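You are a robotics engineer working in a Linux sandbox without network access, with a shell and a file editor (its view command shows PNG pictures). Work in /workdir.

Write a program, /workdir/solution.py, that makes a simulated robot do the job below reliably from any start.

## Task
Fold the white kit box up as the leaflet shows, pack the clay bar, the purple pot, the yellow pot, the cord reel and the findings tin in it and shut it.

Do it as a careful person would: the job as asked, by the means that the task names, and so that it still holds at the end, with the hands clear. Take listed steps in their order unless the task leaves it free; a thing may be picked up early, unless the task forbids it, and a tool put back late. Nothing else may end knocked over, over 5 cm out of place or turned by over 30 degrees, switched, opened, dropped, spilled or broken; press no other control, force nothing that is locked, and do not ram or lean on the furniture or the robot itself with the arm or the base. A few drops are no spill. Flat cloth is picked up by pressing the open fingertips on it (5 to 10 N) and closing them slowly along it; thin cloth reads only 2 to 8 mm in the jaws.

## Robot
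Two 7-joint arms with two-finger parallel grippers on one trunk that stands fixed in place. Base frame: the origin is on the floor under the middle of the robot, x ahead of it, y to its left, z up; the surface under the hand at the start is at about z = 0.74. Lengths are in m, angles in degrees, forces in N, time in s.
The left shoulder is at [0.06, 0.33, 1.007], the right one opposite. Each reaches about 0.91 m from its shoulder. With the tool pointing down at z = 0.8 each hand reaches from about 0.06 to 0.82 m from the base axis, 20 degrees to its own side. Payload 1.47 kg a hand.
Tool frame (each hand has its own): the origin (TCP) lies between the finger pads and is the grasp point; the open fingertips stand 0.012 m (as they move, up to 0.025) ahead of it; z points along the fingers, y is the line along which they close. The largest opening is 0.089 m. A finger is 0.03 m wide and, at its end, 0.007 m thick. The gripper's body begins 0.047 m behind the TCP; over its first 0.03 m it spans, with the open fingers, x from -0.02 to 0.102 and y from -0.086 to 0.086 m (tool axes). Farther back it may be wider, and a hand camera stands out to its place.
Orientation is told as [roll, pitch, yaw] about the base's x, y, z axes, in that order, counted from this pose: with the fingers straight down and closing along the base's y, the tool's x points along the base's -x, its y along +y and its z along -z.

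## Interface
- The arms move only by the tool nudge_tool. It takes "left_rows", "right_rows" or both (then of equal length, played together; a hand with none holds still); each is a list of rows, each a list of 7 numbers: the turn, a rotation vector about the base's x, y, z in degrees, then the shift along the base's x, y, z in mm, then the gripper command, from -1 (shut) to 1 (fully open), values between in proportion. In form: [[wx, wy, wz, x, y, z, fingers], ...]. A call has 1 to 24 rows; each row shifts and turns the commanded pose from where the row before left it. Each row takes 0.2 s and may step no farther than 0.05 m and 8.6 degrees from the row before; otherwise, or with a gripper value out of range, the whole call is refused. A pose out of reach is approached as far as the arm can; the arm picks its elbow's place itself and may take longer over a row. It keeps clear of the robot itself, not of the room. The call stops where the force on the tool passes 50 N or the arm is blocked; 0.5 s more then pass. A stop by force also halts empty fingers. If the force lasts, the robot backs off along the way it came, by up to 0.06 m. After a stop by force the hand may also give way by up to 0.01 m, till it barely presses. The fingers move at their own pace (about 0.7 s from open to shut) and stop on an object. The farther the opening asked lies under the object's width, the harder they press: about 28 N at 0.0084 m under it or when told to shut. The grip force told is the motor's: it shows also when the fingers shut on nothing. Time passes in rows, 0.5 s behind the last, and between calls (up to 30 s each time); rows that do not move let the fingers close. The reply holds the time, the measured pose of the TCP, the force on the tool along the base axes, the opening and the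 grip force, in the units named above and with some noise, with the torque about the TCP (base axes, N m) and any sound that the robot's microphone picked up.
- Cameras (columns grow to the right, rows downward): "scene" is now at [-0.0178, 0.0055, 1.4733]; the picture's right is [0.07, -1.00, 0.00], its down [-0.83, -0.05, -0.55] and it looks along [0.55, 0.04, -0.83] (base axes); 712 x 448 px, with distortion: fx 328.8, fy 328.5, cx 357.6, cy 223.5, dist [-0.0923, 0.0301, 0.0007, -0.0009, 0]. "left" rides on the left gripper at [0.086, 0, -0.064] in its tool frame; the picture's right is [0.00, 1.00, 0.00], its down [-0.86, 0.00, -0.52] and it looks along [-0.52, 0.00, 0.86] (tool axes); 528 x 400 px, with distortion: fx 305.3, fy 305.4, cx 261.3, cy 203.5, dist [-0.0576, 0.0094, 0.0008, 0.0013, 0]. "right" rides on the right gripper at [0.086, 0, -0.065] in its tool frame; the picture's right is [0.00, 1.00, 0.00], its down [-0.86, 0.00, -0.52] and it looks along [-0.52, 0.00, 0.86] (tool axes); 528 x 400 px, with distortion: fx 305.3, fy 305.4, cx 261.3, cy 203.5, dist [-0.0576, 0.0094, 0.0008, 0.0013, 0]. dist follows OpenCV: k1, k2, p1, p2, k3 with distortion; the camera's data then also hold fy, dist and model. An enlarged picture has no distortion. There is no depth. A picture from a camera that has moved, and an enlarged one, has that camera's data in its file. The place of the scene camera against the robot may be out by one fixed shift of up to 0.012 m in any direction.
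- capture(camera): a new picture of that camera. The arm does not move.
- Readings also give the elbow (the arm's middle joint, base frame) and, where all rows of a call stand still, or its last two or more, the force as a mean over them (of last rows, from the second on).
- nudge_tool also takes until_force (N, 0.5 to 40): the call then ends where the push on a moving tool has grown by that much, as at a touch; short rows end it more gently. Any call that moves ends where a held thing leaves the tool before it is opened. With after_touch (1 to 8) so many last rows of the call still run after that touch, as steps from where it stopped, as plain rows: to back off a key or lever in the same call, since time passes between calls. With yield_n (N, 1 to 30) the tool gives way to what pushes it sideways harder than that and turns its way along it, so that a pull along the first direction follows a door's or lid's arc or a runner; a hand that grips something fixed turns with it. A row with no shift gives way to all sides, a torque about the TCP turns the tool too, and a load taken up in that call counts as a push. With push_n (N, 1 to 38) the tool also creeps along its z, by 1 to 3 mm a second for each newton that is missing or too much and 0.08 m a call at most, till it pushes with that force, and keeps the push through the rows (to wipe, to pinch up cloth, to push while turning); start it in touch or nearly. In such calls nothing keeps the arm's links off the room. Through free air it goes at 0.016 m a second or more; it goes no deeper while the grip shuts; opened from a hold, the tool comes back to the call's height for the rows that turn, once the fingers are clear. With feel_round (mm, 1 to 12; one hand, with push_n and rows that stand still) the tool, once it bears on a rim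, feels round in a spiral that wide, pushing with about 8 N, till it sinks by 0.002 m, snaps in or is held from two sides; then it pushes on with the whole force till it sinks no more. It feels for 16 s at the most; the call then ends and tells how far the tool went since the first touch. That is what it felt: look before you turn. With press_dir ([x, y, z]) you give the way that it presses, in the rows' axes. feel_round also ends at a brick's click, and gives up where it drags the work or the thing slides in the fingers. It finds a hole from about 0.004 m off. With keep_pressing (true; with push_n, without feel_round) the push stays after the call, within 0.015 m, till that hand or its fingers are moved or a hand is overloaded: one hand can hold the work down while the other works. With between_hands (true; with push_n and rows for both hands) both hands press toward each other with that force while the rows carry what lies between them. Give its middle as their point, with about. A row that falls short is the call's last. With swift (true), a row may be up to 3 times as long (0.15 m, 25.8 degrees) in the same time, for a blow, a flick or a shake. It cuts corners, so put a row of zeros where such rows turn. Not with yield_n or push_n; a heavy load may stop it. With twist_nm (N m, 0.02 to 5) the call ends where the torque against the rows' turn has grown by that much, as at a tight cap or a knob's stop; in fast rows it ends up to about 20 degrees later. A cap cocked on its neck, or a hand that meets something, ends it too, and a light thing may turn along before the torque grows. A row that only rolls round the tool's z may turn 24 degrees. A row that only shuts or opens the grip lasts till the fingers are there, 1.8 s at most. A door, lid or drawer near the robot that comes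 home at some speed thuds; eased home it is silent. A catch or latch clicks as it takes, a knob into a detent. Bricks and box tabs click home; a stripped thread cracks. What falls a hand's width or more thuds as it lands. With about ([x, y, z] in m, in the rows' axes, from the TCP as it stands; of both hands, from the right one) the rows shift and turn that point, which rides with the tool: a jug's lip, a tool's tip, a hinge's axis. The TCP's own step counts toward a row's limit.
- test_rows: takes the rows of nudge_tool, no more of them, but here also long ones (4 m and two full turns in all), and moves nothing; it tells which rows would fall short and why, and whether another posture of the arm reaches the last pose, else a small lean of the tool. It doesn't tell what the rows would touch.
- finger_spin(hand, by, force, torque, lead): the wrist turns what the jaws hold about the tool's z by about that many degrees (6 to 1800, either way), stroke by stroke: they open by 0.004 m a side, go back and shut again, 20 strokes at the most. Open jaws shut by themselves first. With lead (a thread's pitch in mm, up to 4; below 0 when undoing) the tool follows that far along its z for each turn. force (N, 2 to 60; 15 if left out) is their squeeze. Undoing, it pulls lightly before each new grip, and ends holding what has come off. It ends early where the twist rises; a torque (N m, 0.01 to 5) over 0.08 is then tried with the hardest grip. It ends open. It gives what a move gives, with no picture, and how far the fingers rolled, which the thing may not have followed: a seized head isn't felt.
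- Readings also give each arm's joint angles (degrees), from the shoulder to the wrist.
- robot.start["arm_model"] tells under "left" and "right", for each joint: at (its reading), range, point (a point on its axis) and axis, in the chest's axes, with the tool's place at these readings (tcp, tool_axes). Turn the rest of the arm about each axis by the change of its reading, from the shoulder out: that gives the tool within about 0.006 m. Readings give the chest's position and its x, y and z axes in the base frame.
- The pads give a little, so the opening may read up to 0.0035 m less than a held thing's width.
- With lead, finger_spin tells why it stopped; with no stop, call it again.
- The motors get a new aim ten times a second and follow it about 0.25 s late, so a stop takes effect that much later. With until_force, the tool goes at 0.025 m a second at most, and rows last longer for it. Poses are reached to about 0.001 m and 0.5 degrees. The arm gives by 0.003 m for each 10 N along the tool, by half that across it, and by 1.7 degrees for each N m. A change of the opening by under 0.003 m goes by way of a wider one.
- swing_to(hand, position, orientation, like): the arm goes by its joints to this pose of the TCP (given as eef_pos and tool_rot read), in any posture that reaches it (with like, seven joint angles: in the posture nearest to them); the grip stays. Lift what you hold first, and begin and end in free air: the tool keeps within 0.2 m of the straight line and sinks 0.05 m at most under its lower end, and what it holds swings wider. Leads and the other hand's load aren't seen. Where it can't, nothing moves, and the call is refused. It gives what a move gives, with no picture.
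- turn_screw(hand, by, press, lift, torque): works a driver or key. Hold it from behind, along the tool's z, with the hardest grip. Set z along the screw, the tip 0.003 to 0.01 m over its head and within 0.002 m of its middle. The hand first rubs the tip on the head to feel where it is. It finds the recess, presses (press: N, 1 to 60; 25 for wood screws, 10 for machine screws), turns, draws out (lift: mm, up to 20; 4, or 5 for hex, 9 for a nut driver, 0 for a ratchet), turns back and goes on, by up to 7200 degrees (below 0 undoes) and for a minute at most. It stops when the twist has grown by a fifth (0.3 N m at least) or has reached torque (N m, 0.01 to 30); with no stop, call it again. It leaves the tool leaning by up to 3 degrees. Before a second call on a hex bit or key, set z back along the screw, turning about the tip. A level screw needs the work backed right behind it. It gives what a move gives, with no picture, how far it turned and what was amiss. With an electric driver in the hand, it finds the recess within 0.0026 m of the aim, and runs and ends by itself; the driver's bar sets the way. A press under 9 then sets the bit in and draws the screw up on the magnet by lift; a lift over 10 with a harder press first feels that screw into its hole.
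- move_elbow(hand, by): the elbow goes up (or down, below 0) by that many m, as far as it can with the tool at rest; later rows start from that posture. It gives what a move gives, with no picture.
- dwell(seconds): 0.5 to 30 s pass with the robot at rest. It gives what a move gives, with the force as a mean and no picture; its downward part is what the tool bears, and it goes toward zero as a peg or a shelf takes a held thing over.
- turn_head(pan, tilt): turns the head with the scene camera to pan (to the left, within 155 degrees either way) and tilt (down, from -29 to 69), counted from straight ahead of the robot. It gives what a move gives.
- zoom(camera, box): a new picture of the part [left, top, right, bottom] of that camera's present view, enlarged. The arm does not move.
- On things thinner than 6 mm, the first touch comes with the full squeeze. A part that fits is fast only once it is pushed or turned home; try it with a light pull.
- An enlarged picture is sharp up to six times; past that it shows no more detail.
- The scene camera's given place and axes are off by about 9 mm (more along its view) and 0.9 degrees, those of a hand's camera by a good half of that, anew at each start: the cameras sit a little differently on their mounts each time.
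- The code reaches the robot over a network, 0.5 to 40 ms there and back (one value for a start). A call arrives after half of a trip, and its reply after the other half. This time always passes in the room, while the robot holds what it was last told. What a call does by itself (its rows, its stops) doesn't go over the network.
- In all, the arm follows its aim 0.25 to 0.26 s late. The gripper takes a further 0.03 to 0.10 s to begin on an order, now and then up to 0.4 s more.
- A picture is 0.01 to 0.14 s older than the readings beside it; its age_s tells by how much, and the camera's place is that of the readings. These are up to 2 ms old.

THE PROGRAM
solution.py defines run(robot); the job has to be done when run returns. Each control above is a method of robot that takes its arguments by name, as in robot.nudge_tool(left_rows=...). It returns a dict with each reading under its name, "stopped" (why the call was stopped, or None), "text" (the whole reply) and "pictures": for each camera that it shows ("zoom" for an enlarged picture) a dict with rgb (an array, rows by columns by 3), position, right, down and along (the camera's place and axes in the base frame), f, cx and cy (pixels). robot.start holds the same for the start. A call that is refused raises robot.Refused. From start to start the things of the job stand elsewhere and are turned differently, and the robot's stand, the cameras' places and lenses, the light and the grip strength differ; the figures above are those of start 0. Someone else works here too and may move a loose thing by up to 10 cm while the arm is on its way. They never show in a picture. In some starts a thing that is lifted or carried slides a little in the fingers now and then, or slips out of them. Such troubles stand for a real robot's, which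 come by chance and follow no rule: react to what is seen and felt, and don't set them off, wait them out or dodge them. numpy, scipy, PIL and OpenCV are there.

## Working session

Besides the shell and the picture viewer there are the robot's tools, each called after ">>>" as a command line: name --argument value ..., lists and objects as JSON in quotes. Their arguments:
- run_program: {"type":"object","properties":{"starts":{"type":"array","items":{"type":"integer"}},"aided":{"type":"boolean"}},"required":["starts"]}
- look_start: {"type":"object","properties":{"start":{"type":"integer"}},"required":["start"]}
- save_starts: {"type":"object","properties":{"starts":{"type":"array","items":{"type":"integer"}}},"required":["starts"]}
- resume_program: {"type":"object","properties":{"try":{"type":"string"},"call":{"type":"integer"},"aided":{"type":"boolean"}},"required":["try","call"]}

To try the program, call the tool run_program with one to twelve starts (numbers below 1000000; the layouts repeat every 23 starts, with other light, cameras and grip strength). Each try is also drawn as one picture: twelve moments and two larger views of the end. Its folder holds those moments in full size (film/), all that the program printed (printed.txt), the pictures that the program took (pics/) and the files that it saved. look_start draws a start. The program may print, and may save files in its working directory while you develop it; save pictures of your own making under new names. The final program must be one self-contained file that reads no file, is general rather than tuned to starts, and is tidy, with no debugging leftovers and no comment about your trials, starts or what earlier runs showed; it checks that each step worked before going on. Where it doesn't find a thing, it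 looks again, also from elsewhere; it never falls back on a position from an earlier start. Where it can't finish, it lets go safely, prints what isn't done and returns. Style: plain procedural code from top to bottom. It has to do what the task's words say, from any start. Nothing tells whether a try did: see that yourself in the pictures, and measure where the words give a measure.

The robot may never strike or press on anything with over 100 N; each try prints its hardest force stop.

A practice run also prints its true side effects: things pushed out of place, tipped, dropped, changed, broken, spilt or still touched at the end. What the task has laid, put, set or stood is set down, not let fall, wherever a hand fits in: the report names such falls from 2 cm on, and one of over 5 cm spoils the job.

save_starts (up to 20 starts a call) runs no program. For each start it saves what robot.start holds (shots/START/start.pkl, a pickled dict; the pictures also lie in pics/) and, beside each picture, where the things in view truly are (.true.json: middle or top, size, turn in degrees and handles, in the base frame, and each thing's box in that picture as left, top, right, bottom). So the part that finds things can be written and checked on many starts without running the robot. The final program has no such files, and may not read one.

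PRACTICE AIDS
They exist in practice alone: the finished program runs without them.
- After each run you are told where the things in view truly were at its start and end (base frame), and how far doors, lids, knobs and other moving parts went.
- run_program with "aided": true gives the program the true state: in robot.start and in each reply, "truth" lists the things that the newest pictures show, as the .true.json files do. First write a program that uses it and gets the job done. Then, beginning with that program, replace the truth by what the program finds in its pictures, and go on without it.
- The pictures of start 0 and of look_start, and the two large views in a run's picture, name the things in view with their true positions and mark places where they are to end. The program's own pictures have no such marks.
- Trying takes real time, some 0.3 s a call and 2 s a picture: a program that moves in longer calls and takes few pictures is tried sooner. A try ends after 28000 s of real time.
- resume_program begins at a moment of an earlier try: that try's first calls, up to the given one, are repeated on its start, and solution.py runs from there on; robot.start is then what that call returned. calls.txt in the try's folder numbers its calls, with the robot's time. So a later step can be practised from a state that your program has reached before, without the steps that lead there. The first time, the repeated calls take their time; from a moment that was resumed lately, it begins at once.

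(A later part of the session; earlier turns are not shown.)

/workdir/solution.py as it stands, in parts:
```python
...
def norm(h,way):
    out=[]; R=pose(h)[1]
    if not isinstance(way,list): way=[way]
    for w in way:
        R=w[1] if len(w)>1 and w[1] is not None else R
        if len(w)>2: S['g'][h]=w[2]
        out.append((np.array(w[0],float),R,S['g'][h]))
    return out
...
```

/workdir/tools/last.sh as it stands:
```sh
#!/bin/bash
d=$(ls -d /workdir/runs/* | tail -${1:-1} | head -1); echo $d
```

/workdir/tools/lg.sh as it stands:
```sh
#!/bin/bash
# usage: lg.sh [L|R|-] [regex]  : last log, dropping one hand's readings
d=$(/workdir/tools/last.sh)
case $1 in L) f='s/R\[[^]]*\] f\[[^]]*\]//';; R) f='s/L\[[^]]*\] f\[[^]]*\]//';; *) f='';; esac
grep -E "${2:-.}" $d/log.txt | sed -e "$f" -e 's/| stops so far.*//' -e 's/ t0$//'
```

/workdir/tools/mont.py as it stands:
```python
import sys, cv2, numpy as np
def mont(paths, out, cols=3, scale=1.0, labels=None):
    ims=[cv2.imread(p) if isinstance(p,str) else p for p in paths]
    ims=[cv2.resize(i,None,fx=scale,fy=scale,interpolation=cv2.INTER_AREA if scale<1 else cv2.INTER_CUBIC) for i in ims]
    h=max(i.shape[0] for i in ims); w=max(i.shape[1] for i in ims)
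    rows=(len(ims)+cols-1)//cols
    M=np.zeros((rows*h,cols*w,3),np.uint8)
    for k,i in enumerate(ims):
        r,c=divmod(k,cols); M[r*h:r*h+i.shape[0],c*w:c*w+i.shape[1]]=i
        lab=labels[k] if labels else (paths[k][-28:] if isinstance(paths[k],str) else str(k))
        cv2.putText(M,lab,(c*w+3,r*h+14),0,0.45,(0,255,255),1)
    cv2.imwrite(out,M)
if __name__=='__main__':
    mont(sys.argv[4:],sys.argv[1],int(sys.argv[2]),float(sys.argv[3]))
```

View /workdir/view/a.png

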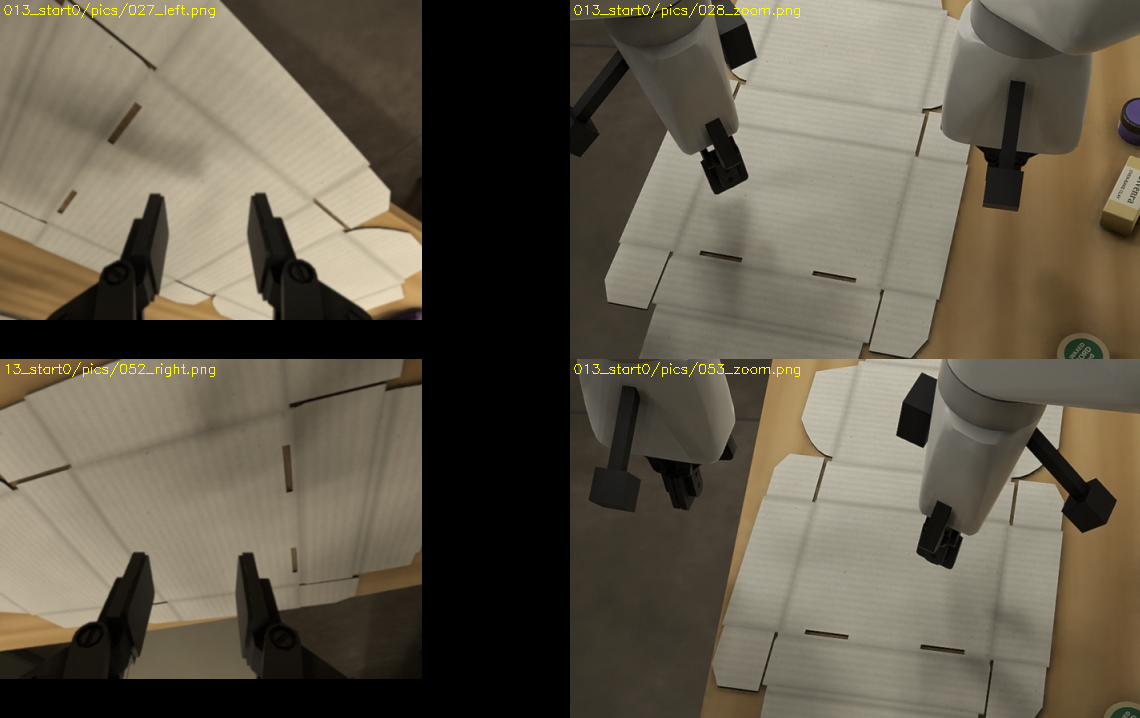

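```bash
cd /workdir; cat > lib2.py <<'E'
import numpy as np, pickle, re
from scipy.spatial.transform import Rotation as Rot
np.set_printoptions(precision=1,suppress=True,linewidth=170)
R0=np.diag([-1.,1.,-1.]); Z=np.array([0,0,1.])
S={'g':{'left':1,'right':1},'T':{},'Q':[]}
LOG=open('log.txt','w')
def print(*a):
    LOG.write(' '.join(map(str,a))+'\n'); LOG.flush()
def sind(a): return np.sin(np.radians(a))
def cosd(a): return np.cos(np.radians(a))
def rz(a): return Rot.from_euler('z',a,degrees=True).as_matrix()
def W(v): return [float(x) for x in S['B']@np.array(v,float)]
def tipoff(g): return float(np.interp(g,[-1,-0.5,0,0.5,1],[24,23.3,21.5,17.5,11]))
def ori(az,lx=0,ly=0):
    """camera azimuth; wrist leaning toward +x, +y by degrees"""
    return Rot.from_rotvec([-ly,lx,0],degrees=True).as_matrix()@rz(az-180)@R0
def unori(R):
    up=-R[:,2]; a=np.degrees(np.arccos(np.clip(up[2],-1,1))); n=np.hypot(up[0],up[1])+1e-12
    lx,ly=a*up[0]/n,a*up[1]/n
    x=Rot.from_rotvec([-ly,lx,0],degrees=True).inv().apply(R[:,0])
    return np.array([np.degrees(np.arctan2(x[1],x[0])),lx,ly])
def upd(r):
    if 'left_eef_pos' in r:
        S['r']=r; S['Q'].append((r['time_s'],r['left_joint angles'],r['right_joint angles'],r['left_width'],r['right_width']))
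    for t in r.get('truth',[]): S['T'][t['name'].replace('white kit box ','')]=t
    if 'truth' in r: S['now']={t['name'].replace('white kit box ',''):t for t in r['truth']}
    return r
def init(robot):
    S['robot']=robot; upd(robot.start)
    if 'r' not in S: upd(robot.dwell(seconds=0.5))
    for h in ('left','right'): S['g'][h]=float(np.clip(S['r'][h+'_width']/0.0445-1,-1,1)) if S['r'][h+'_grip_force']<5 else -1
    if 'white kit box' not in S['T']: cap('scene')
    frame()
def frame():
    b=S['T']['white kit box']; N=S['now']
    yaw=b['yaw']+90
    if 'left side' in N and 'right side' in N:
        d=np.array(N['left side']['pivot'])-N['right side']['pivot']; yaw=(yaw+np.degrees(np.arctan2(d[1],d[0]))-90)/2
    S['o']=np.array([b['centre'][0]*1000,b['centre'][1]*1000,740.]); S['B']=rz(yaw)
def pose(h,tip=None):
    if tip is None: tip=tipoff(S['r'][h+'_width']/0.0445-1)
    r=S['r']; R=Rot.from_euler('xyz',r[h+'_tool_rot'],degrees=True).as_matrix()@R0
    p=np.array(r[h+'_eef_pos'])*1000+R[:,2]*tip
    return S['B'].T@(p-S['o']), S['B'].T@R
def force(h): return S['B'].T@np.array(S['r'][h+'_contact_force'])
SH={'left side':'LS','right side':'RS','left front ear':'LF','right front ear':'RF','left back ear':'LB','right back ear':'RB','front wall':'FW','wall top':'WT','inner wall':'IW','back wall':'BW','lid':'LID','lid flap':'FL','left lid wing':'LW','right lid wing':'RW'}
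def show(tag='',hands=('left','right')):
    r=S['r']; N=S.get('now',{})
    s=f"[{r['time_s']:.0f}] {tag}: "
    for h in hands: s+=f"{h[0].upper()}{pose(h)[0]} f{force(h)} "+(f"w{r[h+'_width']*1000:.0f} " if r[h+'_width']>0.0005 else '')
    last=S.setdefault('last',{})
    for k,v in SH.items():
        if k in N and abs(N[k]['now']-last.get(k,0))>0.9: s+=f"{v}{N[k]['now']:.0f} "; last[k]=N[k]['now']
    if 'white kit box' in N:
        b=N['white kit box']; c=np.array([*(np.array(b['centre'])*1000),b['yaw'],b['tilt']])
        if np.abs(c-last.get('box',0)).max()>1.1: s+=f"box{(S['B'].T@(c[:3]-S['o'])).round().astype(int)} y{b['yaw']:.0f} t{b['tilt']}"; last['box']=c
    if r['stopped']: s+=' STOP '+('touch' if 'as much as was asked' in r['stopped'] else str(r['stopped'])[:200])
    for l in r['text'].split('\n'):
        if not re.match(r'(time_s|left_|right_|chest|head pan|left joints|right joints|stopped in|stops so|hardest press)',l) and l.strip(): s+=' | '+l[:160]
    print(re.sub(r'\[ ','[',re.sub(' +',' ',s)))
def call(tag,hands,**kw):
    r=upd(S['robot'].nudge_tool(**kw))
    bad=(r['stopped'] and 'as much as was asked' not in r['stopped']) or 'out of reach' in r['text']
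    if tag is not None or bad or 'sound' in r['text'] or 'leant' in r['text']: show(tag,hands)
    if bad: snap(); raise SystemExit
    return r
def shoulder(h): return S['B'].T@(np.array([60,330 if h=='left' else -330,1007.])-S['o'])
def dense(h,way):
    p,R=pose(h); o=unori(R); out=[]
    def unwrap(az,p):
        d=shoulder(h)-p; a=np.degrees(np.arctan2(d[1],d[0])); return a+(az-a)%360
    o[0]=unwrap(o[0],p)
    if not isinstance(way,list): way=[way]
    for w in way:
        q=np.array(w[0],float); o2=o.copy()
        if len(w)>1 and w[1] is not None:
            o2=np.array((list(w[1])+[0,0])[:3],float); o2[0]=unwrap(o2[0],q)
            o2[0]+=0
            d=shoulder(h)-p; d2=shoulder(h)-q
            a,a2=np.degrees(np.arctan2(d[1],d[0])),np.degrees(np.arctan2(d2[1],d2[0]))
            o2[0]-=360*np.round((a2-a)/360)
        if len(w)>2: S['g'][h]=w[2]
        out.append((p,o,q,o2,S['g'][h])); p,o=q,o2.copy(); o[0]=unwrap(o[0],p)
    return out
def move(left=None,right=None,step=40,turn=8,tag=None,**kw):
    Wy={h:dense(h,w) for h,w in (('left',left),('right',right)) if w is not None}
    counts=np.max([[max(1,int(np.ceil((np.linalg.norm(q-p)+4)/step)),int(np.ceil(np.linalg.norm(o2-o)/turn))) for p,o,q,o2,g in w] for w in Wy.values()],0)
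    rows={}
    for h,way in Wy.items():
        c,C=pose(h,0); rows[h]=[]; t0=tipoff(S['r'][h+'_width']/0.0445-1)
        for (p,o,q,o2,g),n in zip(way,counts):
            for k in range(1,n+1):
                Q=ori(*(o+(o2-o)*k/n)); t=p+(q-p)*k/n-Q[:,2]*(t0+(tipoff(g)-t0)*k/n)
                rows[h].append([*W(Rot.from_matrix(Q@C.T).as_rotvec(degrees=True)),*W(t-c),float(g)]); c,C=t,Q
            t0=tipoff(g)
    N=sum(counts)
    for i in range(0,N,24):
        r=call(tag if i+24>=N else None,list(rows),**{h+'_rows':v[i:i+24] for h,v in rows.items()},**kw)
        if r['stopped']: break
    return r
def go(h,*way,**kw): return move(**{h:list(way)},**kw)
def rel(h,d,n=1,g=None,tag=None,w=(0,0,0),**kw):
    if g is not None: S['g'][h]=g
    return call(tag,[h],**{h+'_rows':[[*W(np.array(w,float)/n),*W(np.array(d,float)/n),float(S['g'][h])]]*n},**kw)
def wait(t=0.5,tag='wait',hands=()):
    upd(S['robot'].dwell(seconds=t)); show(tag,hands)
def proj(c,P):
    d=np.asarray(P,float)-np.array(c['position'])
    z=d@np.array(c['along']); x=d@np.array(c['right'])/z; y=d@np.array(c['down'])/z
    if 'dist' in c:
        k1,k2,p1,p2,k3=c['dist']; r2=x*x+y*y; s=1+k1*r2+k2*r2*r2+k3*r2**3
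        x,y=x*s+2*p1*x*y+p2*(r2+2*x*x), y*s+p1*(r2+2*y*y)+2*p2*x*y
    return np.stack([c['f']*x+c['cx'],c.get('fy',c['f'])*y+c['cy']],-1)
def snap(at=(20,0,20),w=110):
    if 'scene' not in S: S['scene']=upd(S['robot'].capture(camera='scene'))['pictures']['scene']
    u,v=proj(S['scene'],(S['o']+S['B']@np.array(at,float))/1000)
    upd(S['robot'].zoom(camera='scene',box=[int(u-w*.8),int(v-w*.5),int(u+w*.8),int(v+w*.5)]))
def cap(c): return upd(S['robot'].capture(camera=c))
def mark(t): print('MARK',t,S['r']['time_s'])
def arc(h,out,angles,r=49.2,F=9,tag='arc',lean=0):
    out=np.array(out,float); a0=0
    for a in angles:
        d=r*(out*(cosd(a)-cosd(a0))+Z*(sind(a)-sind(a0))); m=(a+a0)/2
        rel(h,d,max(2,int((a-a0)/4)),push_n=F,press_dir=W(-out*cosd(m)-Z*sind(m)),tag=f'{tag}{a}'); a0=a
HAND={1:'left',-1:'right'}
def over(h,p,o=None,g=None,z=80,**kw):
    q=pose(h)[0]; g=S['g'][h] if g is None else g
    return go(h,((q[0],q[1],max(q[2],z)),),((p[0],p[1],z),o,g),(p,),**kw)
def hold(h,x,y,o=(0,),F=25,g=-1):
    over(h,(x,y,9),o,g)
    rel(h,(0,0,-12),8,until_force=3,tag='touch')
    rel(h,(0,0,0),8,push_n=F,keep_pressing=True,press_dir=[0,0,-1],tag='press')
    frame()
def to_edge(h,edge,out,o,F=9):
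    out=np.array(out,float); p=np.array([*edge,0])+out*11
    over(h,p+5*Z,o,-1)
    rel(h,(0,0,0.3-pose(h)[0][2]),4,until_force=2,tag='down')
    for k in range(3):
        if abs(pose(h)[0][2]-0.6)>0.35: rel(h,(0,0,0.6-pose(h)[0][2]),1)
    rel(h,(0,0,0),8,push_n=F,press_dir=W(-out),tag='edge')
def away(s,y=200,x=0):
    over(HAND[s],(x,s*y,110),(0,),-1,z=110)
E
cat > steps2.py <<'E'
WAIT={1:30,-1:0.5}
def side(s):
    h=HAND[s]
    to_edge(h,(0,s*138.2),(0,s,0),(0,))
    arc(h,(0,s,0),(12,24,36,48,60,75,90,105,116))
    wait(WAIT[s],hands=[h])
    go(h,(pose(h)[0]+(0,s*10,20),),((0,s*130,80),),tag='off')
def ear(s,e,top=160):
    h=HAND[s]
    hinge=np.array([e*73.3,s*97.,24]); r=38
    def at(a,off=8): 
        d=np.array([e*cosd(a),-s*sind(a),0]); n=np.array([e*sind(a),s*cosd(a),0])
        return hinge+d*r+n*(off+abs(12*sind(a)))
    over(h,at(0,off=28),(0,0,s*10),tag='ear')
    for a in (30,60,90,120,140,top):
        go(h,(at(a-15),),(at(a),),step=10,tag=f'e{a}')
    wait(WAIT[s],hands=[h])
    go(h,(at(120),),(at(120)+60*Z,),step=20,tag='eoff')
E
cat lib2.py steps2.py > solution.py; cat >> solution.py <<'E'
def run(robot):
    init(robot)
    move(left=((0,200,250),(0,),-1),right=((0,-150,300),(0,),-1))
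    snap()
    hold('left',0,60); side(-1)
    away(1); hold('right',0,-60); side(1)
    snap(); mark('sides')
    ear(1,-1); ear(1,1)
    away(1); snap(); away(-1,150); hold('left',0,60)
    ear(-1,-1); ear(-1,1)
    away(-1,150); away(1)
    snap(); mark('ears')
E
```

```text
(no output)
```

>>> run_program --starts '[0]' --aided true

```text
start 0: the program ran to its end; ended at 25 s after 17 calls; force stops 0; side effects: kit box is still touched; picture: runs/014_start0/film.png
truly, at the start (base frame, m): white kit box middle [0.538, 0.068, 0.741], turned -96.0 degrees; clay bar middle [0.565, -0.179, 0.751], turned 156.0 degrees; white kit box inside top [0.539, 0.068, 0.743], turned -96.0 degrees; purple pot middle [0.65, -0.196, 0.752], turned 101.0 degrees; yellow pot middle [0.857, -0.227, 0.752], turned -34.0 degrees; cord reel middle [0.394, -0.128, 0.752], turned -37.0 degrees; findings tin middle [0.308, -0.121, 0.75], turned 87.0 degrees; white kit box front wall middle [0.437, 0.079, 0.741], turned to -0.0 degrees (shut 90.0, open 0.0); white kit box wall top middle [0.409, 0.082, 0.741], turned to -0.0 degrees (shut 90.0, open 0.0); white kit box left front ear middle [0.448, 0.192, 0.741], turned to -0.0 degrees (shut 90.0, open 0.0); white kit box inner wall middle [0.382, 0.085, 0.741], turned to 0.0 degrees (shut 90.0, open 0.0); white kit box left side middle [0.55, 0.181, 0.741], turned to 0.0 degrees (shut 90.0, open 0.0); leaflet middle [0.58, -0.363, 0.873], turned 180.0 degrees; white kit box right front ear middle [0.424, -0.034, 0.741], turned to -0.0 degrees (shut 90.0, open 0.0); white kit box right side middle [0.525, -0.045, 0.741], turned to 0.0 degrees (shut 90.0, open 0.0); white kit box back wall middle [0.638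, 0.057, 0.741], turned to -0.0 degrees (shut 90.0, open 0.0)
truly, at the end (base frame, m): white kit box middle [0.542, 0.068, 0.741], turned -96.0 degrees; clay bar middle [0.565, -0.179, 0.751], turned 156.0 degrees; white kit box inside top [0.543, 0.068, 0.743], turned -96.0 degrees; purple pot middle [0.65, -0.196, 0.752], turned 101.0 degrees; yellow pot middle [0.857, -0.227, 0.752], turned -34.0 degrees; cord reel middle [0.394, -0.128, 0.752], turned -37.0 degrees; findings tin middle [0.308, -0.121, 0.75], turned 87.0 degrees; white kit box left side middle [0.554, 0.181, 0.742], turned to 0.3 degrees (shut 90.0, open 0.0); white kit box right side middle [0.53, -0.045, 0.742], turned to 0.0 degrees (shut 90.0, open 0.0); white kit box back wall middle [0.642, 0.058, 0.741], turned to 0.1 degrees (shut 90.0, open 0.0); white kit box front wall middle [0.441, 0.079, 0.742], turned to 0.0 degrees (shut 90.0, open 0.0); white kit box left back ear middle [0.654, 0.17, 0.742], turned to 0.2 degrees (shut 90.0, open 0.0); white kit box left front ear middle [0.452, 0.192, 0.742], turned to 0.0 degrees (shut 90.0, open 0.0); white kit box right back ear middle [0.63, -0.055, 0.742], turned to 0.1 degrees (shut 90.0, open 0.0); white kit box right front ear middle [0.428, -0.034, 0.742], turned to 0.1 degrees (shut 90.0, open 0.0); white kit box wall top middle [0.413, 0.082, 0.742], turned to -0.0 degrees (shut 90.0, open 0.0)
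truly, parts that move: white kit box front wall turns from 90 (shut) to 0 (open) degrees: -0 at the start, -0 to -0 on the way, 0 at the end; white kit box wall top turns from 90 (shut) to 0 (open) degrees: -0 at the start, -0 to -0 on the way, -0 at the end; white kit box left front ear turns from 90 (shut) to 0 (open) degrees: -0 at the start, -0 to -0 on the way, 0 at the end; white kit box inner wall turns from 90 (shut) to 0 (open) degrees: 0 at the start, 0 to 0 on the way, -0 at the end; white kit box left side turns from 90 (shut) to 0 (open) degrees: 0 at the start, 0 to 0.3 on the way, 0.3 at the end; white kit box right front ear turns from 90 (shut) to 0 (open) degrees: -0 at the start, -0 to 0.1 on the way, 0.1 at the end; white kit box right side turns from 90 (shut) to 0 (open) degrees: 0 at the start, 0 to 0 on the way, 0 at the end; white kit box back wall turns from 90 (shut) to 0 (open) degrees: -0 at the start, -0 to 0.1 on the way, 0.1 at the end
```

```bash
cd /workdir; tools/lg.sh - | grep -vE 'arc(12|36|48|60|75):'; d=$(tools/last.sh); python3 tools/mont.py view/a.png 2 0.8 $(ls $d/pics/*.png | tail -2)
```

```text
[10] touch: L[0.4 59.8 3.3] f[0.1 0.1 -0.6] box[0 0 1] y-96 t0 STOP touch
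[12] press: L[2.1 59.4 3. ] f[-8.2 2.1 22.9] 
[16] down: R[-0.2 -149.3 0.7] f[0.4 0.1 0.3] 
[18] edge: R[1.4 -130.5 3.3] f[-0.3 -2. 4.2] 
[20] arc24: R[-0. -106.5 16.5] f[-0.1 -0.1 0.1] 
[25] arc90: R[2.9 -39.4 8.2] f[-3.8 -14.8 8.8] box[3 0 1] y-96 t0 | right hand out of reach, approached as far as the arm can: row 3 (row 3: the arm would meet the robot's body; short by 0.002 m and 0.0 degrees)
```

View /workdir/view/a.png

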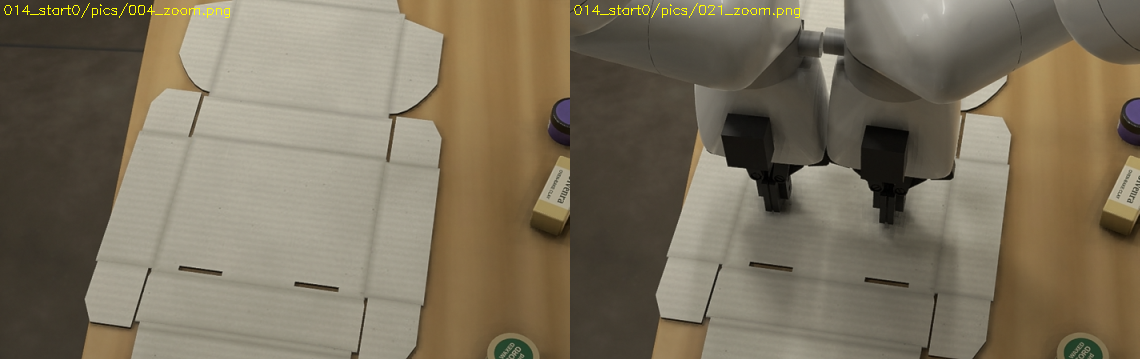

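```bash
cd /workdir; cat lib2.py steps2.py > solution.py; cat >> solution.py <<'E'
def run(robot):
    init(robot)
    move(left=((0,200,250),(0,),-1),right=((0,-150,300),(0,),-1))
    snap()
    hold('left',0,60)
    h='right'
    def tr(d,n,**kw):
        o=[]
        for k in range(n):
            rel(h,d,1,**kw); o.append(f"({pose(h)[0][1]:.1f},{pose(h)[0][2]:.1f}|{force(h)[1]:.0f},{force(h)[2]:.0f})")
        print(d,kw,' '.join(o))
    over(h,(0,-155,10),(0,))
    tr((0,0,-1),4); tr((0,1,0),5); tr((0,0,0.5),4);tr((0,0,-0.5),4); tr((0,-1,0),5)
    tr((0,0,-1),7)
    tr((0,1,0),14)
    tr((0,0,1),6)
    show('end')
    over(h,(0,-150,5),(0,),z=15)
    rel(h,(0,0,-9),6,until_force=2,tag='down')
    rel(h,(0,0,0),4,push_n=2,tag='pn')
    tr((0,1.5,0),7,push_n=2)
    tr((0,0,1),6)
    show('end')
E
```

```text
(no output)
```

>>> run_program --starts '[0]' --aided true

```text
start 0: the program ran to its end; ended at 62 s after 72 calls; force stops 0; side effects: kit box is still touched; kit box right side is still touched; picture: runs/015_start0/film.png
truly, at the start (base frame, m): white kit box middle [0.538, 0.068, 0.741], turned -96.0 degrees; clay bar middle [0.565, -0.179, 0.751], turned 156.0 degrees; white kit box inside top [0.539, 0.068, 0.743], turned -96.0 degrees; purple pot middle [0.65, -0.196, 0.752], turned 101.0 degrees; yellow pot middle [0.857, -0.227, 0.752], turned -34.0 degrees; cord reel middle [0.394, -0.128, 0.752], turned -37.0 degrees; findings tin middle [0.308, -0.121, 0.75], turned 87.0 degrees; white kit box front wall middle [0.437, 0.079, 0.741], turned to -0.0 degrees (shut 90.0, open 0.0); white kit box wall top middle [0.409, 0.082, 0.741], turned to -0.0 degrees (shut 90.0, open 0.0); white kit box left front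 ear middle [0.448, 0.192, 0.741], turned to -0.0 degrees (shut 90.0, open 0.0); white kit box inner wall middle [0.382, 0.085, 0.741], turned to 0.0 degrees (shut 90.0, open 0.0); white kit box left side middle [0.55, 0.181, 0.741], turned to 0.0 degrees (shut 90.0, open 0.0); leaflet middle [0.58, -0.363, 0.873], turned 180.0 degrees; white kit box right front ear middle [0.424, -0.034, 0.741], turned to -0.0 degrees (shut 90.0, open 0.0); white kit box right side middle [0.525, -0.045, 0.741], turned to 0.0 degrees (shut 90.0, open 0.0); white kit box back wall middle [0.638, 0.057, 0.741], turned to -0.0 degrees (shut 90.0, open 0.0)
truly, at the end (base frame, m): white kit box middle [0.542, 0.068, 0.741], turned -96.0 degrees; clay bar middle [0.565, -0.179, 0.751], turned 156.0 degrees; white kit box inside top [0.543, 0.067, 0.743], turned -96.0 degrees; purple pot middle [0.65, -0.196, 0.752], turned 101.0 degrees; yellow pot middle [0.857, -0.227, 0.752], turned -34.0 degrees; cord reel middle [0.394, -0.128, 0.752], turned -37.0 degrees; findings tin middle [0.308, -0.121, 0.75], turned 87.0 degrees; white kit box right side middle [0.53, -0.045, 0.744], turned to 5.2 degrees (shut 90.0, open 0.0); white kit box left side middle [0.554, 0.181, 0.741], turned to 0.1 degrees (shut 90.0, open 0.0); white kit box right front ear middle [0.428, -0.034, 0.744], turned to -0.0 degrees (shut 90.0, open 0.0); white kit box right back ear middle [0.63, -0.056, 0.744], turned to 0.0 degrees (shut 90.0, open 0.0); white kit box left back ear middle [0.654, 0.17, 0.742], turned to 0.1 degrees (shut 90.0, open 0.0); white kit box back wall middle [0.642, 0.057, 0.741], turned to 0.1 degrees (shut 90.0, open 0.0); white kit box left front ear middle [0.452, 0.191, 0.742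], turned to 0.0 degrees (shut 90.0, open 0.0); white kit box front wall middle [0.441, 0.078, 0.742], turned to 0.0 degrees (shut 90.0, open 0.0); white kit box wall top middle [0.413, 0.081, 0.742], turned to -0.0 degrees (shut 90.0, open 0.0)
truly, parts that move: white kit box front wall turns from 90 (shut) to 0 (open) degrees: -0 at the start, -0 to -0 on the way, 0 at the end; white kit box wall top turns from 90 (shut) to 0 (open) degrees: -0 at the start, -0 to -0 on the way, -0 at the end; white kit box left front ear turns from 90 (shut) to 0 (open) degrees: -0 at the start, -0 to -0 on the way, 0 at the end; white kit box inner wall turns from 90 (shut) to 0 (open) degrees: 0 at the start, 0 to 0 on the way, -0 at the end; white kit box left side turns from 90 (shut) to 0 (open) degrees: 0 at the start, 0 to 0.1 on the way, 0.1 at the end; white kit box right front ear turns from 90 (shut) to 0 (open) degrees: -0 at the start, -0 to -0 on the way, -0 at the end; white kit box right side turns from 90 (shut) to 0 (open) degrees: 0 at the start, 0 to 5.2 on the way, 5.2 at the end; white kit box back wall turns from 90 (shut) to 0 (open) degrees: -0 at the start, -0 to 0.1 on the way, 0.1 at the end
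```

```bash
cd /workdir; tools/lg.sh -
```

```text
[10] touch: L[1.1 59. 3.3] f[0.3 0. -0.6] box[0 0 1] y-96 t0 STOP touch
[12] press: L[2.3 58.8 3. ] f[-10.2 1.9 24.3] 
(0, 0, -1) {} (-156.2,8.1|-0,0) (-155.6,7.6|1,0) (-155.4,6.9|1,0) (-155.4,5.7|-0,0)
(0, 1, 0) {} (-153.1,5.7|0,0) (-153.2,5.7|-0,-1) (-152.0,6.1|-0,0) (-150.8,5.9|-0,-1) (-149.4,6.0|0,-1)
(0, 0, 0.5) {} (-150.7,6.2|0,-0) (-149.5,6.8|0,-0) (-149.6,7.1|0,1) (-149.5,8.4|0,-0)
(0, 0, -0.5) {} (-149.8,7.6|0,-0) (-149.4,7.3|-0,1) (-149.4,6.1|0,-2) (-149.4,6.2|1,-0)
(0, -1, 0) {} (-150.4,5.6|0,0) (-151.6,6.2|0,0) (-152.8,5.4|-0,1) (-153.9,5.8|1,1) (-154.8,5.1|-0,0)
(0, 0, -1) {} (-154.6,5.3|1,-0) (-154.8,3.9|-1,-1) (-154.7,2.8|-0,0) (-154.9,2.0|-0,0) (-154.5,1.0|-0,-1) (-154.4,0.5|-1,2) (-154.6,0.3|-1,5)
(0, 1, 0) {} (-154.6,0.3|-2,5) (-153.7,0.6|-2,4) (-152.9,0.2|-3,4) (-152.0,0.3|-1,3) (-151.0,0.2|-3,4) (-150.3,0.3|-3,4) (-149.3,0.3|-2,5) (-148.5,0.1|-2,5) (-147.1,0.4|-3,4) (-146.0,0.3|-2,5) (-145.4,0.3|-2,6) (-144.9,0.3|-4,5) (-144.7,0.2|-5,6) (-144.6,0.2|-8,7)
(0, 0, 1) {} (-144.4,0.2|-8,6) (-144.4,0.3|-6,3) (-144.3,0.3|-6,2) (-144.3,0.5|-5,-1) (-144.5,2.2|-5,-1) (-144.4,2.6|-4,-1)
[49] end: L[3.3 58.3 2.7] f[-6.9 1.7 26.2] R[0.8 -144.4 2.6] f[3.1 -3.8 -1.3] RS3 box[2 -1 1] y-96
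[52] down: R[-1.2 -146. 0.6] f[0.7 -0.5 0.5] RS1 STOP touch
[53] pn: R[-0.6 -145.6 0.4] f[0.7 -0.8 1.9] 
(0, 1.5, 0) {'push_n': 2} (-145.4,0.4|-2,3) (-145.0,0.3|-2,4) (-144.8,0.3|-3,3) (-144.6,0.3|-6,3) (-144.2,0.3|-8,4) (-144.0,0.3|-9,3) (-143.7,0.4|-10,3)
(0, 0, 1) {} (-143.7,0.4|-9,0) (-143.7,1.1|-10,-0) (-143.6,1.2|-10,0) (-143.4,2.6|-10,-1) (-143.3,2.8|-10,0) (-143.3,4.4|-9,-1)
[62] end: L[4. 58.7 3.2] f[-5.9 2.4 25.6] R[0.3 -143.3 4.4] f[1.5 -8.7 -1.2] RS5 
```

```bash
cd /workdir; python3 - <<'E'
s=open('lib2.py').read()
a=s.index('def to_edge'); b=s.index('def away')
s=s[:a]+'''def to_edge(h,edge,out,o,F=9):
    out=np.array(out,float); p=np.array([*edge,0])+out*9.5
    over(h,p+5*Z,o,-1)
    r=rel(h,(0,0,-9),6,until_force=2,tag='down')
    if r['stopped']: rel(h,(0,0,-1.2),1)
    rel(h,(0,0,0),8,push_n=F,press_dir=W(-out),tag='edge')
    rel(h,(0,0,1.2),1)
'''+s[b:]
s=s.replace("tag=f'{tag}{a}'); a0=a","tag=f'{tag}{a}'); a0=a\n        if a>20 and np.linalg.norm(force(h))<1.5 and a<100: snap(); raise SystemExit")
open('lib2.py','w').write(s)
E
cat lib2.py steps2.py > solution.py; cat >> solution.py <<'E'
def run(robot):
    init(robot)
    move(left=((0,200,250),(0,),-1),right=((0,-150,300),(0,),-1))
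    snap()
    hold('left',0,60); side(-1)
    away(1); hold('right',0,-60); side(1)
    snap(); mark('sides')
    ear(1,-1); ear(1,1)
    away(1); snap(); away(-1,150); hold('left',0,60)
    ear(-1,-1); ear(-1,1)
    away(-1,150); away(1)
    snap(); mark('ears')
E
```

```text
(no output)
```

>>> run_program --starts '[0]' --aided true

```text
start 0: the program ran to its end; ended at 49 s after 34 calls; force stops 0; side effects: kit box is still touched; picture: runs/016_start0/film.png
truly, at the start (base frame, m): white kit box middle [0.538, 0.068, 0.741], turned -96.0 degrees; clay bar middle [0.565, -0.179, 0.751], turned 156.0 degrees; white kit box inside top [0.539, 0.068, 0.743], turned -96.0 degrees; purple pot middle [0.65, -0.196, 0.752], turned 101.0 degrees; yellow pot middle [0.857, -0.227, 0.752], turned -34.0 degrees; cord reel middle [0.394, -0.128, 0.752], turned -37.0 degrees; findings tin middle [0.308, -0.121, 0.75], turned 87.0 degrees; white kit box front wall middle [0.437, 0.079, 0.741], turned to -0.0 degrees (shut 90.0, open 0.0); white kit box wall top middle [0.409, 0.082, 0.741], turned to -0.0 degrees (shut 90.0, open 0.0); white kit box left front ear middle [0.448, 0.192, 0.741], turned to -0.0 degrees (shut 90.0, open 0.0); white kit box inner wall middle [0.382, 0.085, 0.741], turned to 0.0 degrees (shut 90.0, open 0.0); white kit box left side middle [0.55, 0.181, 0.741], turned to 0.0 degrees (shut 90.0, open 0.0); leaflet middle [0.58, -0.363, 0.873], turned 180.0 degrees; white kit box right front ear middle [0.424, -0.034, 0.741], turned to -0.0 degrees (shut 90.0, open 0.0); white kit box right side middle [0.525, -0.045, 0.741], turned to 0.0 degrees (shut 90.0, open 0.0); white kit box back wall middle [0.638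, 0.057, 0.741], turned to -0.0 degrees (shut 90.0, open 0.0)
truly, at the end (base frame, m): white kit box middle [0.543, 0.07, 0.741], turned -96.0 degrees; clay bar middle [0.565, -0.179, 0.751], turned 156.0 degrees; white kit box inside top [0.544, 0.07, 0.743], turned -96.0 degrees; purple pot middle [0.65, -0.196, 0.752], turned 101.0 degrees; yellow pot middle [0.857, -0.227, 0.752], turned -34.0 degrees; cord reel middle [0.394, -0.128, 0.752], turned -37.0 degrees; findings tin middle [0.308, -0.121, 0.75], turned 87.0 degrees; white kit box left side middle [0.555, 0.183, 0.742], turned to -0.0 degrees (shut 90.0, open 0.0); white kit box right side middle [0.532, -0.028, 0.764], turned to 67.5 degrees (shut 90.0, open 0.0); white kit box left back ear middle [0.655, 0.172, 0.742], turned to 0.1 degrees (shut 90.0, open 0.0); white kit box right back ear middle [0.632, -0.038, 0.764], turned to 0.0 degrees (shut 90.0, open 0.0); white kit box right front ear middle [0.43, -0.017, 0.764], turned to -0.0 degrees (shut 90.0, open 0.0); white kit box left front ear middle [0.453, 0.194, 0.742], turned to 0.0 degrees (shut 90.0, open 0.0); white kit box front wall middle [0.442, 0.081, 0.742], turned to 0.0 degrees (shut 90.0, open 0.0); white kit box back wall middle [0.643, 0.059, 0.741], turned to 0.1 degrees (shut 90.0, open 0.0); white kit box wall top middle [0.414, 0.084, 0.742], turned to -0.0 degrees (shut 90.0, open 0.0)
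truly, parts that move: white kit box front wall turns from 90 (shut) to 0 (open) degrees: -0 at the start, -0 to -0 on the way, 0 at the end; white kit box wall top turns from 90 (shut) to 0 (open) degrees: -0 at the start, -0 to -0 on the way, -0 at the end; white kit box left front ear turns from 90 (shut) to 0 (open) degrees: -0 at the start, -0 to -0 on the way, 0 at the end; white kit box inner wall turns from 90 (shut) to 0 (open) degrees: 0 at the start, 0 to 0 on the way, -0 at the end; white kit box left side turns from 90 (shut) to 0 (open) degrees: 0 at the start, 0 to 0.1 on the way, -0 at the end; white kit box right front ear turns from 90 (shut) to 0 (open) degrees: -0 at the start, -0 to -0 on the way, -0 at the end; white kit box right side turns from 90 (shut) to 0 (open) degrees: 0 at the start, 0 to 129.3 on the way, 67.5 at the end; white kit box back wall turns from 90 (shut) to 0 (open) degrees: -0 at the start, -0 to 0.1 on the way, 0.1 at the end
```

```bash
cd /workdir; tools/lg.sh - | grep -vE 'arc(12|36|48|60|75):'; d=$(tools/last.sh); python3 tools/mont.py view/a.png 2 0.8 $(ls $d/pics/*.png | tail -2)
```

```text
[10] touch: L[0.4 60. 3.2] f[-0. 0.1 -0.6] box[0 0 1] y-96 t0 STOP touch
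[12] press: L[2. 59.7 3. ] f[-8.9 2.5 24.7] 
[16] down: R[0. -147.6 0.4] f[0.4 0.1 0.3] STOP touch
[19] edge: R[1.8 -143.6 0.3] f[-2.3 -10.4 6.5] 
[22] arc24: R[1.9 -139.8 17.7] f[1.3 -8.9 -0.1] RS21 box[1 0 1] y-96
[27] arc90: R[2.6 -86.5 49.7] f[0.4 -2.5 6.1] RS98 
[28] arc105: R[2.4 -72.7 46.1] f[1.9 -0.1 4.7] RS114 
[29] arc116: R[1. -67.1 36.3] f[1.6 -2.3 0.8] RS129 
[30] wait: R[1.1 -67. 36.2] f[-1.2 -1.2 1.7] 
[32] off: R[-0.4 -128. 81.2] f[-0.2 -0.7 0.6] RS68 
[37] touch: R[0.3 -60.3 3.4] f[-0.1 -0.2 0.2] STOP touch
[39] press: R[2.3 -58.4 2.9] f[-6.8 -6.4 25.3] box[3 2 1] y-96
[43] down: L[-0.1 149.1 -4.4] f[-0.2 0.5 0.1] STOP touch
[46] edge: L[-0.1 148.9 -4.6] f[-4.8 9.8 4.8] 
[49] arc24: L[0.8 126.9 12.1] f[-0.4 0.1 -0.9] 
```

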